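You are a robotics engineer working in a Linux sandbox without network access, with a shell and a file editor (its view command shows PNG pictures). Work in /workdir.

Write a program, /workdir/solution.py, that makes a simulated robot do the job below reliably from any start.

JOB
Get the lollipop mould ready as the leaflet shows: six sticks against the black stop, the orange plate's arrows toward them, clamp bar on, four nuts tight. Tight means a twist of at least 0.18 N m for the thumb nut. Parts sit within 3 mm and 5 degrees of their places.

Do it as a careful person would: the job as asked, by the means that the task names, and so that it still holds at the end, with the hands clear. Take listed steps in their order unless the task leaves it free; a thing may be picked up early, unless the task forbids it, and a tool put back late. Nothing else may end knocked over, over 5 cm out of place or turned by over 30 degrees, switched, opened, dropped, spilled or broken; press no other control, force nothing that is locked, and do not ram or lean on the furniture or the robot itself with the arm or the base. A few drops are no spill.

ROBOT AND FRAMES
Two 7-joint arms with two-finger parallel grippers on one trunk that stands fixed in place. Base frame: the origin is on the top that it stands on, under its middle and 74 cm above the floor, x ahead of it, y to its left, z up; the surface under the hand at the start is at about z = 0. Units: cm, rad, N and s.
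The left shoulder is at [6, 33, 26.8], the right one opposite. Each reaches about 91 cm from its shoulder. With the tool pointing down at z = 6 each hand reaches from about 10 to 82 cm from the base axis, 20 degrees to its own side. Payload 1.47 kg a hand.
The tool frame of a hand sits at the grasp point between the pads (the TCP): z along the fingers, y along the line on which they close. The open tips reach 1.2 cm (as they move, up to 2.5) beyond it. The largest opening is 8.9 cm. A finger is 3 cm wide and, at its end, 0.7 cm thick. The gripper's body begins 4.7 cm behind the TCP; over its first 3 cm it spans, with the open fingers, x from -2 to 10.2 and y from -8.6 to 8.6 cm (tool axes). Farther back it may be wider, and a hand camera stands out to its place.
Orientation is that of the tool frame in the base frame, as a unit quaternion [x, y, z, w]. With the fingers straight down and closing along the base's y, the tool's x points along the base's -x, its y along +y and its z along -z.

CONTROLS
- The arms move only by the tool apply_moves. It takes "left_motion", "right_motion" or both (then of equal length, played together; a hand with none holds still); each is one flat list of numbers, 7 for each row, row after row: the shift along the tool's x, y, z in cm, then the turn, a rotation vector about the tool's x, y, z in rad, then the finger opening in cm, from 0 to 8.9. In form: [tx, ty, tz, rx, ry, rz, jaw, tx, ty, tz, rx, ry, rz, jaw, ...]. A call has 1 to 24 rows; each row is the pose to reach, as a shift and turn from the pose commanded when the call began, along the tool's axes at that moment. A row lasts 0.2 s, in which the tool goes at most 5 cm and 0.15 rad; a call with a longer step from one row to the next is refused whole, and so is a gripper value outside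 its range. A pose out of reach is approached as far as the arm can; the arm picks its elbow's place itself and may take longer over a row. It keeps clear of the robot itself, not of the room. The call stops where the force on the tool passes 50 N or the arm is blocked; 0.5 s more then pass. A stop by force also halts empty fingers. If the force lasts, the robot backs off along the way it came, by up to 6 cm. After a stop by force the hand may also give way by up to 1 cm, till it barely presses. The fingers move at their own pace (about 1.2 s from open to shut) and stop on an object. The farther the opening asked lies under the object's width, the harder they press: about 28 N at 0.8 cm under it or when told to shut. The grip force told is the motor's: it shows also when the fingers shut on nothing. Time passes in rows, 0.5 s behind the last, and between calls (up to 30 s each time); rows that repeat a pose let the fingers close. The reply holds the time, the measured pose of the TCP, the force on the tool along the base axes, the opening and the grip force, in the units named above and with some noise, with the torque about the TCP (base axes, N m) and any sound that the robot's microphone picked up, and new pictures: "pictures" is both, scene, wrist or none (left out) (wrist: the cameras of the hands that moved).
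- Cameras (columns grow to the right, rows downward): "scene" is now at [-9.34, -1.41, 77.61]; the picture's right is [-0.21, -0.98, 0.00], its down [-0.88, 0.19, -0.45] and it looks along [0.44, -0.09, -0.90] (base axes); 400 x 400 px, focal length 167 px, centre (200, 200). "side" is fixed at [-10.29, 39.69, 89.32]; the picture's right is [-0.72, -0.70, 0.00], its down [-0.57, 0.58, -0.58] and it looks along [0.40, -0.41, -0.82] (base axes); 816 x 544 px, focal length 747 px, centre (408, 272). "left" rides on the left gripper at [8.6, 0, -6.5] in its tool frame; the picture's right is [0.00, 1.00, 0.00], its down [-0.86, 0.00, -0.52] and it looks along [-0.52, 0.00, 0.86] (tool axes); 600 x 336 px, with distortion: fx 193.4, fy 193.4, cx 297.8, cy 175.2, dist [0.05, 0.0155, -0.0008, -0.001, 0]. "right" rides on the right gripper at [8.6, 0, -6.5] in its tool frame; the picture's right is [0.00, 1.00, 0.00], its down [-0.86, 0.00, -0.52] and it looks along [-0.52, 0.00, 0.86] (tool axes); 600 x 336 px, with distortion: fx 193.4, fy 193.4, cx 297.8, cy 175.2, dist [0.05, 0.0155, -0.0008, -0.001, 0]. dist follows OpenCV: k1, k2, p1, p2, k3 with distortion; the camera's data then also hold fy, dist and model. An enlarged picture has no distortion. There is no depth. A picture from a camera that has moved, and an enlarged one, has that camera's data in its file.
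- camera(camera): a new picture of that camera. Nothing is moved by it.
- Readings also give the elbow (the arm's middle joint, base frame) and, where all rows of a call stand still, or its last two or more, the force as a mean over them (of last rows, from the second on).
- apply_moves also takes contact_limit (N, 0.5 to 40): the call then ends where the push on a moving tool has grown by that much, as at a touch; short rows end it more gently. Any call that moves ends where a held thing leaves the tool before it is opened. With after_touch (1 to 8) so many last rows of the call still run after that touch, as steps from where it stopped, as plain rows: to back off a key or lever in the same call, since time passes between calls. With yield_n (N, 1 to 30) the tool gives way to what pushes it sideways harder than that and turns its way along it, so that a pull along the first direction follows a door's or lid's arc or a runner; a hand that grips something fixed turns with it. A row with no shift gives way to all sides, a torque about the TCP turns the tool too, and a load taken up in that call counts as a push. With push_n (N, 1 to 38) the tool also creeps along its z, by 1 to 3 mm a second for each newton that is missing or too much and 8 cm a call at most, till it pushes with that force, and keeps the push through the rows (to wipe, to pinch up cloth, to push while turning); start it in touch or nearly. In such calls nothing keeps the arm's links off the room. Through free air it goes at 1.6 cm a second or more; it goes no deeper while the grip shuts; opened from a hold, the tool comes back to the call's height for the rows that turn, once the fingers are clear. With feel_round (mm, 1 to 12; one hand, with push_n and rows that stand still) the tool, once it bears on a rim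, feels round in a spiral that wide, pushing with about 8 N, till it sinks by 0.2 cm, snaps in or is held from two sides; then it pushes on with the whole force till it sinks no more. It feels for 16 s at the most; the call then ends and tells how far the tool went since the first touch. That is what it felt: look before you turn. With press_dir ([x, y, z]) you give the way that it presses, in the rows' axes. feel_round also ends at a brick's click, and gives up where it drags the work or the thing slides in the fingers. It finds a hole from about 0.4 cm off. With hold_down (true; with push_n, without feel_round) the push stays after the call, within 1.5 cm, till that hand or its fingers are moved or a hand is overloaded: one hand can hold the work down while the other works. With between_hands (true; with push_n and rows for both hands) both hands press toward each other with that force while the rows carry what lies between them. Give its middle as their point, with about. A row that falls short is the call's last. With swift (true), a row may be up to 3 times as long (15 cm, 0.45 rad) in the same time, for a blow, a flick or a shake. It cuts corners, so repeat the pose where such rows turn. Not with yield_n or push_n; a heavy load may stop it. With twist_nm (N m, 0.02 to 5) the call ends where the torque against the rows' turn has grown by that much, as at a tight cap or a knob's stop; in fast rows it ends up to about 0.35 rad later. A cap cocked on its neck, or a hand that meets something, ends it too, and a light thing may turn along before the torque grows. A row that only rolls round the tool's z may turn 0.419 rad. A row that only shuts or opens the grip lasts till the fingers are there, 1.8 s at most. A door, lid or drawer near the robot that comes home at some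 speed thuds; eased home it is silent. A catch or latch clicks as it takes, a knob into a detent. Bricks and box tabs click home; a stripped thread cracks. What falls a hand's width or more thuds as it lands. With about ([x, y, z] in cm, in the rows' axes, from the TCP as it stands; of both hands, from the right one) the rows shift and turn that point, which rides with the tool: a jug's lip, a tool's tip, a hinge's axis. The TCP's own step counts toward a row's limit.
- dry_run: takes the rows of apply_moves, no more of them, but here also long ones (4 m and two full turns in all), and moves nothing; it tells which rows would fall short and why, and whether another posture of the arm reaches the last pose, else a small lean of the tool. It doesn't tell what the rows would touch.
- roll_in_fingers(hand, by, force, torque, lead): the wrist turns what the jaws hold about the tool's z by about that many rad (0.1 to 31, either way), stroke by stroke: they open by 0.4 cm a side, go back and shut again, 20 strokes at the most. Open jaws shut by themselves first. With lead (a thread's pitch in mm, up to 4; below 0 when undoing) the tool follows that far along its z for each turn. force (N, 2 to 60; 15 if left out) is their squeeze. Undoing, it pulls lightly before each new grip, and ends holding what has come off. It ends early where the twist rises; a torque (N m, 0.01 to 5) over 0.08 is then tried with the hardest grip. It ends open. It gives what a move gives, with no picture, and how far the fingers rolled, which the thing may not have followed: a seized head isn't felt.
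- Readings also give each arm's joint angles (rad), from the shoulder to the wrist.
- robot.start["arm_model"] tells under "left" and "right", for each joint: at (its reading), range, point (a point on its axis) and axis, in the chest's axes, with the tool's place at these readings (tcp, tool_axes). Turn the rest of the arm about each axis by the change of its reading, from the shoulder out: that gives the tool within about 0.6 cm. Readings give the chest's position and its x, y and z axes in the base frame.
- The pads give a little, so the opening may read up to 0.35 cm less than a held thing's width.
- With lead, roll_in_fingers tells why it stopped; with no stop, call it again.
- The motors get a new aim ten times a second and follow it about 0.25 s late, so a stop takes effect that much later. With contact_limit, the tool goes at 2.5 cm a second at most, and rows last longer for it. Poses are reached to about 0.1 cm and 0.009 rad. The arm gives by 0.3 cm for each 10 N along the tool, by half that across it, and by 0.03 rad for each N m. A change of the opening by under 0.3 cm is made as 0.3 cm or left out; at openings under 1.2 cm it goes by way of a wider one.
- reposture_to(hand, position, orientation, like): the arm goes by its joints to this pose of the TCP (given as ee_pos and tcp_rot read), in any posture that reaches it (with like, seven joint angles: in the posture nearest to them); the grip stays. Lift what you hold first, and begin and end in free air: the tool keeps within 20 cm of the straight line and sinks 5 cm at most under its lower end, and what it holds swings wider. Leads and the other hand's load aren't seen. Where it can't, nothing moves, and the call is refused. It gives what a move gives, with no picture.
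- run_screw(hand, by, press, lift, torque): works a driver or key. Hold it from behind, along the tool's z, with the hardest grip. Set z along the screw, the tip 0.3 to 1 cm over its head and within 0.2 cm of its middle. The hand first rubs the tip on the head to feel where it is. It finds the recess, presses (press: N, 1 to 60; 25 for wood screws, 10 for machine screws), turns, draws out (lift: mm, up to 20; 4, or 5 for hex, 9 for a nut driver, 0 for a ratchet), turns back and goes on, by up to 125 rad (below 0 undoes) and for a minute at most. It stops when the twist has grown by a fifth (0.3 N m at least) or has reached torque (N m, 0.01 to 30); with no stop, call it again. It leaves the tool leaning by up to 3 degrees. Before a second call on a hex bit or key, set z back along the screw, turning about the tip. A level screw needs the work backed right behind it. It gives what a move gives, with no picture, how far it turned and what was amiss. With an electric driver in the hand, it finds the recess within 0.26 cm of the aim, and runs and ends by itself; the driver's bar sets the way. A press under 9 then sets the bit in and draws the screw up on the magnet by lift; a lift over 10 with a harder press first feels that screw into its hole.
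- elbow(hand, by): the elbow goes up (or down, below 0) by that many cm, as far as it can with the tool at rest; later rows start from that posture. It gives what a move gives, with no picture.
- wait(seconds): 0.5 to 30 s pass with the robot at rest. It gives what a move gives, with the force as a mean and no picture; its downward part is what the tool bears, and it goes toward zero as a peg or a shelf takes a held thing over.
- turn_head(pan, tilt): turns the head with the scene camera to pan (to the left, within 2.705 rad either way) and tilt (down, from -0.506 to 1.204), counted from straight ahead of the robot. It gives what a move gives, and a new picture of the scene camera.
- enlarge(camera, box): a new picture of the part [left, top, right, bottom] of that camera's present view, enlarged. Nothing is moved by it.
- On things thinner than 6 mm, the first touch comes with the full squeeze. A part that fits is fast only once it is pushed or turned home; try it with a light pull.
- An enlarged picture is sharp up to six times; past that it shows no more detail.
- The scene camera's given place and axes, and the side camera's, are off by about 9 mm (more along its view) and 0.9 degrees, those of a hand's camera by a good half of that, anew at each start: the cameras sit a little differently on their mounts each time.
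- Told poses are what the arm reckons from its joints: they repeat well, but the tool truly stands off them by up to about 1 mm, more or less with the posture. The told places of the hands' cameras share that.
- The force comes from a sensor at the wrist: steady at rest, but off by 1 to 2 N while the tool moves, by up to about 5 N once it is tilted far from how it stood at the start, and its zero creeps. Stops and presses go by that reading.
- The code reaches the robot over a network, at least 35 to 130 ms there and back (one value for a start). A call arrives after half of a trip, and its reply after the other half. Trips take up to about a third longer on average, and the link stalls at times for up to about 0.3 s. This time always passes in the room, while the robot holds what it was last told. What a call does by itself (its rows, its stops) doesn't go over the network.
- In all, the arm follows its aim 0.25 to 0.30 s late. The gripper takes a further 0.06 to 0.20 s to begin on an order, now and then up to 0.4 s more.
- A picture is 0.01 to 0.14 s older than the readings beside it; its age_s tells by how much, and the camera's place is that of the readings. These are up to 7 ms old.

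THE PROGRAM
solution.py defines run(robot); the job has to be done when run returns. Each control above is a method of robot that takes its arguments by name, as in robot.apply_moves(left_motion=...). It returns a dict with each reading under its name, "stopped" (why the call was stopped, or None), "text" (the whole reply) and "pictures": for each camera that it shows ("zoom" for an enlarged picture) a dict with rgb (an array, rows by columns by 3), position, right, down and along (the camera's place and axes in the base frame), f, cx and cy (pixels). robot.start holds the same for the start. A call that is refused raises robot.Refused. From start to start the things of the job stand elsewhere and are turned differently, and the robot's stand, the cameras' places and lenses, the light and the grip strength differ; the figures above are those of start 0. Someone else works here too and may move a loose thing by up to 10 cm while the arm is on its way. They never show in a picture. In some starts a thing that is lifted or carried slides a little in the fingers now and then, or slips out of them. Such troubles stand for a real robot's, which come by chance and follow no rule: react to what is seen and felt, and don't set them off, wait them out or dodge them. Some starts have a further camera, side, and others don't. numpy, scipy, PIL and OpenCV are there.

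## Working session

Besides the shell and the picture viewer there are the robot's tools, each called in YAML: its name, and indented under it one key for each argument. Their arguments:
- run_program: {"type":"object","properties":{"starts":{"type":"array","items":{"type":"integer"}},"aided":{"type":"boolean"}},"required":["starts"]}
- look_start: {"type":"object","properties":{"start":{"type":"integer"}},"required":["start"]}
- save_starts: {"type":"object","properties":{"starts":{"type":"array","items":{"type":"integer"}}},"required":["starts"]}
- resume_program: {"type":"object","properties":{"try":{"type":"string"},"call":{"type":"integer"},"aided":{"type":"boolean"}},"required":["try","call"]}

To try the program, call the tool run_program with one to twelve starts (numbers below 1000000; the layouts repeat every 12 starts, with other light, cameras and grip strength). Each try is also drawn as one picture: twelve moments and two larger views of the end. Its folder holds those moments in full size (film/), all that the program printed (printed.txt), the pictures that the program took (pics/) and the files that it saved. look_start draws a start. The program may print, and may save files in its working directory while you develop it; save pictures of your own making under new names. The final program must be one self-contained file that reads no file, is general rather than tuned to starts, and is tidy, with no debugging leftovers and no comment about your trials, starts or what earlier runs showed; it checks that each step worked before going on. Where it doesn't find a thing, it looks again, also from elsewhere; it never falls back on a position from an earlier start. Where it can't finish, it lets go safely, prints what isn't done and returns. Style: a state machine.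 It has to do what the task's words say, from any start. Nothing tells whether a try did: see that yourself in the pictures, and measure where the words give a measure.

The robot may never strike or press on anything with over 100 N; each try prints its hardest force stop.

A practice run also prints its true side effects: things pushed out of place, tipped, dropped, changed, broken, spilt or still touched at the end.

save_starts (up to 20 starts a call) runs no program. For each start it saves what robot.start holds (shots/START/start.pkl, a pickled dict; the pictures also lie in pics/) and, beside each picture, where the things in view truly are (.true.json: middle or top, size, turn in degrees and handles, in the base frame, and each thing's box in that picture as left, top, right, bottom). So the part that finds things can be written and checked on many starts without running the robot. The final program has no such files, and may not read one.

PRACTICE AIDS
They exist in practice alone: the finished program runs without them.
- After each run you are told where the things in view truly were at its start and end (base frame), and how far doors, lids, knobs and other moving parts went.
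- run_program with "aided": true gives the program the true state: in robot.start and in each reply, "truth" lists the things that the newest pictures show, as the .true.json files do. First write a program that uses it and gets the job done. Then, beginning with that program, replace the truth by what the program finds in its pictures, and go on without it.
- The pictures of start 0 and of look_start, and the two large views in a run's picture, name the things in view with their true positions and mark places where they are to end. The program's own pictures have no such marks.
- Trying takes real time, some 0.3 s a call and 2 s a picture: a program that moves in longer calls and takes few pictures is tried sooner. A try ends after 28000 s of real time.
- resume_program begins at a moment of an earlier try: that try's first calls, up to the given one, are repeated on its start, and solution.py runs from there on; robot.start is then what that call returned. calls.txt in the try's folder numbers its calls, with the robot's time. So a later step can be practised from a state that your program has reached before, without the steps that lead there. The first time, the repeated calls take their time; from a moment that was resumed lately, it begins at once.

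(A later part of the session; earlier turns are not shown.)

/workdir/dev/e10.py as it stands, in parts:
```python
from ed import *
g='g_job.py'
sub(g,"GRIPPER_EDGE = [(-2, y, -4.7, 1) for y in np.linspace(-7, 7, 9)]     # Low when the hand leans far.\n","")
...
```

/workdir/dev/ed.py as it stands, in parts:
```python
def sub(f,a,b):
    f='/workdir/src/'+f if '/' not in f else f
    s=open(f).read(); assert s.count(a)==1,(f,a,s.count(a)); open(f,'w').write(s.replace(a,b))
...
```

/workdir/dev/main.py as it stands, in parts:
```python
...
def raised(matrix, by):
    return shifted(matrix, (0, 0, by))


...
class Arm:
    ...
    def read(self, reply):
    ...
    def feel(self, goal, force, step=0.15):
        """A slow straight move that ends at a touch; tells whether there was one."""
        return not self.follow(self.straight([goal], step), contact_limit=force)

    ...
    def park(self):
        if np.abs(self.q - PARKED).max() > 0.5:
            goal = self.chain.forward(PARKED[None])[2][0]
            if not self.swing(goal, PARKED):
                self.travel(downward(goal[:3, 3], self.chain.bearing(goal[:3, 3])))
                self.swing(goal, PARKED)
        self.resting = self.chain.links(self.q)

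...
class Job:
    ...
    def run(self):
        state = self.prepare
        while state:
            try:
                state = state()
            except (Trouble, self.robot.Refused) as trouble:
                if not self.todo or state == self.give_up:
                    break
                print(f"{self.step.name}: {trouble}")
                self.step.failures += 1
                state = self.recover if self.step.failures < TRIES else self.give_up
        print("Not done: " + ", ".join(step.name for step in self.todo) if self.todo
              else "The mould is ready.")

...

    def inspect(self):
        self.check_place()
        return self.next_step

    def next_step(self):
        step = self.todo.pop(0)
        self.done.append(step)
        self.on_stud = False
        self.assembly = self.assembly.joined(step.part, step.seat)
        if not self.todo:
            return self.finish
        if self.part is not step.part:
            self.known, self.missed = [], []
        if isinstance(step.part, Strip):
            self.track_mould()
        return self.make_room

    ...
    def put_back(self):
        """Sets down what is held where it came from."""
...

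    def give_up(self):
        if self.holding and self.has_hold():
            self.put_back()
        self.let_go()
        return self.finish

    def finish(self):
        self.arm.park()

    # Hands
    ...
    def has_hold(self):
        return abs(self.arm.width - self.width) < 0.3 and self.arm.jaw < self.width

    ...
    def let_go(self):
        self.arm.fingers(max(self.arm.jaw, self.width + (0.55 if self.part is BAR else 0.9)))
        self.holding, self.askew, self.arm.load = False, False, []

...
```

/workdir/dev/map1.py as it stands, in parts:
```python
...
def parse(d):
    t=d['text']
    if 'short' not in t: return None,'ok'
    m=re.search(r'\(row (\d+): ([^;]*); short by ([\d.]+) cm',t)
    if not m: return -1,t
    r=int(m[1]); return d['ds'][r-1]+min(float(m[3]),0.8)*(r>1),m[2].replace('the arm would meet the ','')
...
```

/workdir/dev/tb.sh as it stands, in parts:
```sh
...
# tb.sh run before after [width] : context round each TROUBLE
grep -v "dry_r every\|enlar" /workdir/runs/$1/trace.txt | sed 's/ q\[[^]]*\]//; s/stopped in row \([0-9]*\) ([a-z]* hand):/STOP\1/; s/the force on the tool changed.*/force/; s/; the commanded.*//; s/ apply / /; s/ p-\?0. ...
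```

```bash
cd /workdir; for s in 80 103 105; do echo "=== $s"; grep -A60 'TROUBLE.*did not get hold' runs/031_start$s/trace.txt | grep -m2 'found\|lies' | cut -c1-330; done; echo; grep '^==\|TROUBLE\|lies\|roll\|found' runs/031_start94/trace.txt | sed -n '/nut 1:find/,$p' | grep -v 'measure_grip\|track_mould\|check_place\|inspect\|next_step\|choose_sweep' | cut -c1-260 | sed 's/ p-\?0.000 r-\?0.000//g'
```

```text
=== 80
   # found ['[12.65, 24.51, 0.22] y-90.0 p0.000 r-0.000', '[26.44, 21.45, 0.16] y-90.0 p0.000 r-0.000', '[21.04, 29.06, 0.18] y-90.0 p0.000 r-0.000', '[12.6, 13.49, 0.06] y-90.0 p-0.000 r-0.000']
   # lies [78, 79] sup 0.65 [26.53 21.49  1.04] tilt 3 true [([26.5, 21.5, 0.8], 0)]
=== 103
   # found ['[23.33, 23.89, -0.1] y-90.0 p0.000 r-0.000', '[20.34, 14.73, 0.02] y-90.0 p0.000 r-0.000', '[14.26, 13.83, 0.03] y-90.0 p-0.000 r-0.000', '[21.16, 32.12, 0.05] y-90.0 p-0.000 r-0.000']
   # lies [96, 97] sup 0.79 [20.3  14.78  1.  ] tilt 0 true [([20.3, 14.7, 0.8], 0)]
=== 105
   # found ['[19.55, 24.15, 0.25] y-90.0 p0.000 r-0.000', '[21.03, 28.27, 0.18] y-90.0 p0.000 r-0.000', '[17.63, 15.78, 0.2] y-90.0 p-0.000 r-0.000']
   # lies [92, 93] sup 0.80 [17.6  15.98  0.99] tilt 0 true [([17.5, 16.0, 0.8], 0)]

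== nut 1:find t=447 call=343
== nut 1:survey t=455 call=346
   # found ['[19.24, 48.47, -0.05] y-90.0', '[19.11, 42.14, -0.01] y-90.0', '[16.92, 35.48, 0.05] y-90.0', '[31.91, 25.17, -0.13] y-90.0']
== nut 1:approach t=473 call=362
   # lies [80, 81] sup 0.81 [19.07 48.47  1.07] tilt 0 true [([19.0, 48.4, 0.8], 0)]
== nut 1:pick t=484 call=370
== nut 1:carry t=496 call=375
   # TROUBLE carry the left hand was stopped on its way
== nut 1:recover t=497 call=377
== nut 1:find t=499 call=379
== nut 1:survey t=499 call=379
   # found ['[19.08, 42.12, 0.05] y-90.0', '[16.88, 35.43, 0.17] y-90.0', '[19.77, 48.01, -0.36] y-90.0', '[31.87, 25.21, -0.14] y-90.0']
== nut 1:approach t=520 call=401
   # lies [88, 89] sup 0.71 [18.9  42.14  1.01] tilt 0 true [([18.9, 42.1, 0.8], 0)]
== nut 1:pick t=530 call=409
== nut 1:carry t=543 call=414
   # TROUBLE carry the left hand was stopped on its way
== nut 1:recover t=545 call=416
== nut 1:find t=547 call=418
== nut 1:survey t=547 call=418
   # found ['[29.46, 39.17, 0.2] y-90.0', '[16.86, 35.32, 0.27] y-90.0', '[19.71, 47.72, -0.16] y-90.0', '[31.73, 25.29, 0.05] y-90.0 p-0.108 r-0.004']
== nut 1:approach t=568 call=440
   # lies [96, 97] sup 0.56 [19.57 48.12  0.45] tilt 180 true [([19.6, 48.1, 0.8], 180)]
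== nut 1:roll_over t=578 call=448
== nut 1:choose_roll t=578 call=448
   # roll [19.57, 48.12, 0.45] y56.4 lean 1.1 w 2.5 to [36.0, 10.82, 2.97] y-90.0 p-0.000 r-0.336 lean -0.34
== nut 1:pick t=597 call=450
== nut 1:put_back t=607 call=455
458 615.4 apply L20 [35.98,10.96,2.91] y-89.7 l-0.35 w2.53 g24.8 F[0.1,-0.5,-0.4] T[0.09,0.0,-0.01] q[-0.4,0.1,1.0,2.7,0.8,0.3,1.4] stopped in row 20 (left hand): the force on the tool changed by as much as was asked; the commanded pose now lies on the row's l
   # rolled [([35.9, 9.5, 1.3], 90), ([16.7, 35.5, 0.8], 0), ([29.4, 39.4, 0.8], 0), ([31.9, 25.3, 0.8], 0)]
== nut 1:recover t=616 call=459
== nut 1:find t=618 call=460
== nut 1:approach t=618 call=460
   # lies [98, 99] sup 0.74 [35.94  9.26  1.25] tilt 90 true [([35.9, 9.5, 1.3], 90)]
== nut 1:roll_over t=625 call=468
== nut 1:choose_roll t=625 call=468
   # roll [35.94, 9.26, 1.25] y0.8 lean 1.1 w 2.5 to [36.0, 10.32, 2.89] y-90.0 p-0.000 r-0.346 lean -0.35
== nut 1:pick t=635 call=470
== nut 1:put_back t=644 call=475
478 652.0 apply L20 [36.06,10.35,3.04] y-90.2 l-0.35 w2.53 g25.0 F[0.2,0.2,0.8] T[0.04,0.03,-0.03] q[0.7,0.1,-0.1,2.7,1.0,0.3,1.2] stopped in row 20 (left hand): the force on the tool changed by as much as was asked; the commanded pose now lies on the row's li
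   # rolled [([36.0, 8.9, 0.8], 0), ([16.7, 35.5, 0.8], 0), ([29.4, 39.4, 0.8], 0), ([31.9, 25.3, 0.8], 0)]
== nut 1:recover t=654 call=479
== nut 1:find t=656 call=480
== nut 1:approach t=656 call=480
   # lies [100, 101] sup 0.63 [36.05  8.85  1.1 ] tilt 2 true [([36.0, 8.9, 0.8], 0)]
== nut 1:pick t=666 call=489
== nut 1:carry t=687 call=494
== nut 1:lower t=690 call=499
501 693.7 apply L10 [27.88,26.59,6.37] y166.1 l-0.04 w2.59 g23.4 F[-0.3,-0.5,0.3] T[0.11,-0.01,-0.01] q[0.5,-0.5,-0.2,3.0,-0.2,0.7,0.2] stopped in row 8 (left hand): the force on the tool changed by as much as was asked; the commanded pose now lies on the row'
== nut 1:screw t=696 call=503
== nut 2:find t=806 call=560
== nut 2:survey t=806 call=560
   # found ['[29.58, 39.4, -0.08] y-90.0', '[16.92, 35.33, 0.21] y-90.0', '[31.89, 25.21, -0.03] y-90.0']
== nut 2:approach t=824 call=575
   # TROUBLE approach the left hand cannot get down to it
== nut 2:recover t=832 call=578
== nut 2:find t=832 call=578
== nut 2:survey t=832 call=578
   # found ['[29.5, 39.24, 0.13] y-90.0', '[16.85, 35.4, 0.13] y-90.0', '[31.87, 25.23, -0.16] y-90.0']
== nut 2:approach t=853 call=600
   # lies [118, 119] sup 0.65 [29.45 39.4   1.01] tilt 1 true [([29.4, 39.4, 0.8], 0)]
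== nut 2:pick t=864 call=608
== nut 2:carry t=884 call=613
== nut 2:lower t=890 call=618
620 893.5 apply L11 [14.01,3.1,6.74] y91.3 l-0.30 w2.59 g25.2 F[-1.7,-0.4,0.9] T[0.09,-0.01,-0.02] q[0.6,-0.0,0.8,2.5,-0.1,0.9,-0.2] stopped in row 9 (left hand): the force on the tool changed by as much as was asked; the commanded pose now lies on the row's l
== nut 2:screw t=896 call=622
== nut 3:find t=1007 call=680
== nut 3:approach t=1007 call=680
   # TROUBLE approach the left hand cannot get down to it
== nut 3:recover t=1013 call=683
== nut 3:find t=1013 call=683
== nut 3:survey t=1013 call=683
   # found ['[16.82, 35.42, 0.03] y-90.0', '[31.85, 25.24, 0.09] y-90.0']
== nut 3:approach t=1041 call=706
   # lies [132, 133] sup 0.76 [31.88 25.28  1.06] tilt 12 true [([31.9, 25.3, 0.8], 0)]
== nut 3:pick t=1053 call=716
718 1060.5 apply R19 [31.67,25.19,4.71] y179.9 l0.50 w3.76 g0.0 F[2.9,0.7,0.2] T[-0.05,-0.03,-0.11] q[1.2,0.7,0.0,1.6,-0.7,0.8,1.8] stopped in row 16 (right hand): the force on the tool changed by as much as was asked; the commanded pose now lies on the row's 
   # TROUBLE pick the fingers met something on the way down
== nut 3:recover t=1060 call=718
== nut 3:find t=1062 call=719
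== nut 3:survey t=1071 call=722
   # found ['[16.83, 35.42, 0.11] y-90.0', '[31.86, 25.27, -0.04] y-90.0']
== nut 3:approach t=1095 call=744
   # lies [140, 141] sup 0.73 [16.78 35.47  1.  ] tilt 0 true [([16.7, 35.5, 0.8], 0)]
== nut 3:pick t=1106 call=752
== nut 3:carry t=1119 call=757
== nut 3:lower t=1125 call=762
764 1129.5 apply L11 [22.08,1.09,6.83] y166.4 l-0.50 w2.53 g23.1 F[-0.9,0.1,0.3] T[0.03,-0.11,-0.02] q[1.4,0.2,-0.5,2.3,0.5,1.1,0.4] stopped in row 10 (left hand): the force on the tool changed by as much as was asked; the commanded pose now lies on the row's 
== nut 3:screw t=1132 call=766
== nut 4:find t=1236 call=822
== nut 4:approach t=1236 call=822
   # lies [148, 149] sup 0.62 [31.88 25.3   1.02] tilt 1 true [([31.9, 25.3, 0.8], 0)]
== nut 4:roll_over t=1248 call=830
== nut 4:choose_roll t=1248 call=830
   # roll [31.88, 25.3, 1.02] y76.9 lean -0.0 w 2.5 to [36.0, 10.62, 3.09] y90.0 p0.000 r-0.110 lean -0.11
== nut 4:pick t=1264 call=832
== nut 4:put_back t=1274 call=837
840 1281.4 apply L20 [35.84,10.72,3.11] y89.5 l-0.11 w2.53 g23.4 F[-0.1,-1.1,0.5] T[0.13,0.04,0.01] q[-0.1,0.2,0.8,2.5,-0.4,0.6,-0.6] stopped in row 20 (left hand): the force on the tool changed by as much as was asked; the commanded pose now lies on the row's
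   # rolled [([27.7, 26.6, 3.7], 0), ([21.5, 1.2, 3.7], 0), ([13.9, 3.0, 3.7], 0), ([35.8, 12.1, 0.8], 0)]
== nut 4:recover t=1283 call=841
== nut 4:find t=1284 call=842
== nut 4:approach t=1284 call=842
   # lies [150, 151] sup 0.79 [35.85 12.06  1.03] tilt 0 true [([35.8, 12.1, 0.8], 0)]
== nut 4:pick t=1291 call=851
== nut 4:carry t=1303 call=856
== nut 4:lower t=1306 call=861
863 1310.7 apply L11 [20.36,28.39,6.68] y166.2 l-0.31 w2.53 g25.0 F[-0.9,-0.4,0.2] T[0.12,-0.08,-0.03] q[-0.2,-0.7,0.6,3.0,0.4,1.1,-0.3] stopped in row 9 (left hand): the force on the tool changed by as much as was asked; the commanded pose now lies on the row
== nut 4:screw t=1313 call=865
== :finish t=1476 call=970
```

```bash
cd /workdir/dev; cat > e11.py <<'EOF'
from ed import *
g='g_job.py'
sub(g,"if not self.todo or state == self.give_up:","if state in (self.give_up, self.finish):")
sub(g,'''    def give_up(self):
        if self.holding and self.has_hold():
            self.put_back()
        self.let_go()
''','''    def give_up(self):
        """Sets down what is held: where it came from, or else right here."""
        if self.holding and self.has_hold():
            try:
                self.put_back()
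            except Trouble:
                self.arm.feel(raised(self.arm.aim, -self.arm.aim[2, 3]), 4, step=0.3)
        self.let_go()
''')
sub(g,'''    def finish(self):
        self.arm.park()''','''    def finish(self):
        """Takes the hand clear of the work."""
        self.arm.park()''')
sub(g,'''    def inspect(self):
        self.check''','''    def inspect(self):
        """Looks at the part that has just been put on."""
        self.check''')
sub(g,'''    def next_step(self):
        step =''','''    def next_step(self):
        """Counts the part as a piece of the mould from now on."""
        step =''')
EOF
python3 e11.py; cat > mk.sh <<'EOF'
#!/bin/bash
cd /workdir; python3 -c "
import glob
open('dev/main.py','w').write('\n\n\n'.join(open(f).read().strip('\n') for f in sorted(glob.glob('src/[a-z]_*.py')))+'\n')"
if [ -n "$1" ]; then cat dev/main.py dev/hooks.py dev/$1.py > solution.py; else cp dev/main.py solution.py; fi
python3 -m py_compile solution.py; wc -l dev/main.py; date
EOF
./mk.sh; cd ..; awk 'length>100' solution.py; python3 -m pyflakes solution.py; python3 -m pycodestyle --max-line-length=100 solution.py | head; grep -n 'print\|open(\|truth\|pickle' solution.py; cat dev/endstate.py; python3 - <<'EOF'
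import ast,re
s=open('/workdir/solution.py').read()
t=ast.parse(s)
names=set()
for n in ast.walk(t):
    if isinstance(n,(ast.FunctionDef,ast.ClassDef)): names.add(n.name)
    if isinstance(n,ast.Assign):
        for x in n.targets:
            for y in ast.walk(x):
                if isinstance(y,ast.Name): names.add(y.id)
                if isinstance(y,ast.Attribute): names.add(y.attr)
    if isinstance(n,(ast.Import,ast.ImportFrom)):
        for a in n.names: names.add(a.asname or a.name)
print([n for n in names if len(re.findall(r'\b'+n+r'\b',s))<2])
EOF
```

```text
1861 dev/main.py
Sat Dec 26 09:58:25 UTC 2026
1263:                print(f"{self.step.name}: {trouble}")
1266:        print("Not done: " + ", ".join(step.name for step in self.todo) if self.todo
import sys,pickle,numpy as np
for r in sys.argv[1:]:
    V=pickle.load(open(r+'/views.pkl','rb'))
    last={}
    out=[]
    for v in V[::-1]:
        T=v['truth']
        if not T: continue
        m=[t for t in T if 'mould base' in t['name']]
        st=[t for t in T if 'lollipop stick' in t['name']]
        if m and len(st)==6:
            m=m[0]; a=np.radians(m['yaw']+90); R=np.array([[np.cos(a),np.sin(a)],[-np.sin(a),np.cos(a)]])
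            P=sorted([(*(R@(np.array(t['centre'])-m['centre'])[:2]),t['centre'][2]) for t in st],key=lambda p:p[1])
            print(r[-8:],v['tag'],'X',np.round([p[0] for p in P],2),'Y',np.round([p[1] for p in P],2),'z',[p[2] for p in P]); break
[]
python3.13: No module named pyflakes
python3.13: No module named pycodestyle
```

```bash
cd /workdir; python3 dev/endstate.py runs/031_start*; grep -h -i 'crack\|thud\|sound\|heard' runs/031_start*/trace.txt | cut -c1-40,150-330 | head; ls runs/031_start80 | grep -v state_
```

```text
start100 nut 4:check_place X [-0.95 -0.97 -1.03 -1.05 -1.09 -1.13] Y [-10.11  -6.03  -2.14   1.94   5.92   9.9 ] z [2.0, 2.0, 2.0, 2.0, 2.0, 2.0]
start101 nut 4:check_place X [-0.98 -1.03 -1.08 -1.03 -0.99 -1.03] Y [-10.05  -6.03  -2.01   2.     5.91  10.03] z [2.0, 2.0, 2.0, 2.0, 2.0, 2.0]
start102 nut 4:check_place X [-1.08 -1.13 -1.09 -1.13 -1.19 -1.14] Y [-10.04  -6.02  -2.11   2.01   5.93   9.94] z [2.0, 2.0, 2.0, 2.0, 2.0, 2.0]
start103 nut 4:check_place X [-1.21 -1.15 -1.08 -1.12 -1.07 -1.01] Y [-10.03  -6.    -1.97   2.08   6.01  10.04] z [2.0, 2.0, 2.0, 2.0, 2.0, 2.0]
start105 nut 4:check_place X [-1.13 -1.14 -1.15 -1.17 -1.07 -1.09] Y [-10.04  -6.01  -1.97   1.96   6.08  10.01] z [2.0, 2.0, 2.0, 2.0, 2.0, 2.0]
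_start80 nut 4:check_place X [-1.01 -0.97 -1.03 -1.11 -1.16 -1.12] Y [-9.98 -6.   -2.03  2.03  5.99  9.97] z [2.0, 2.0, 2.0, 2.0, 2.0, 2.0]
_start94 nut 4:check_place X [-1.18 -1.18 -1.08 -1.06 -1.06 -0.98] Y [-10.02  -6.02  -1.99   1.91   5.91  10.04] z [2.0, 2.0, 2.0, 2.0, 2.0, 2.0]
_start95 nut 4:check_place X [-0.99 -1.07 -1.12 -1.1  -1.18 -1.15] Y [-10.07  -6.11  -1.95   2.     5.96  10.  ] z [2.0, 2.0, 2.0, 2.0, 2.0, 2.0]
_start96 nut 4:check_place X [-1.13 -1.11 -1.11 -1.1  -1.09 -0.98] Y [-10.05  -5.95  -2.04   1.96   5.97   9.96] z [2.0, 2.0, 2.0, 2.0, 2.0, 2.0]
_start97 nut 4:check_place X [-1.17 -1.16 -1.16 -1.15 -1.06 -1.05] Y [-10.06  -6.09  -2.03   1.93   6.01   9.97] z [2.0, 2.0, 2.0, 2.0, 2.0, 2.0]
_start98 nut 4:check_place X [-1.11 -1.06 -1.02 -1.08 -1.03 -1.  ] Y [-10.05  -6.11  -2.06   1.97   5.91   9.96] z [2.0, 2.0, 2.0, 2.0, 2.0, 2.0]
_start99 nut 4:check_place X [-1.12 -1.07 -1.09 -1.03 -1.07 -1.  ] Y [-9.97 -6.01 -1.93  2.03  6.02 10.08] z [2.0, 2.0, 2.0, 2.0, 2.0, 2.0]
calls.txt
film
film.png
pics
printed.txt
solution.py
trace.txt
views.pkl
```

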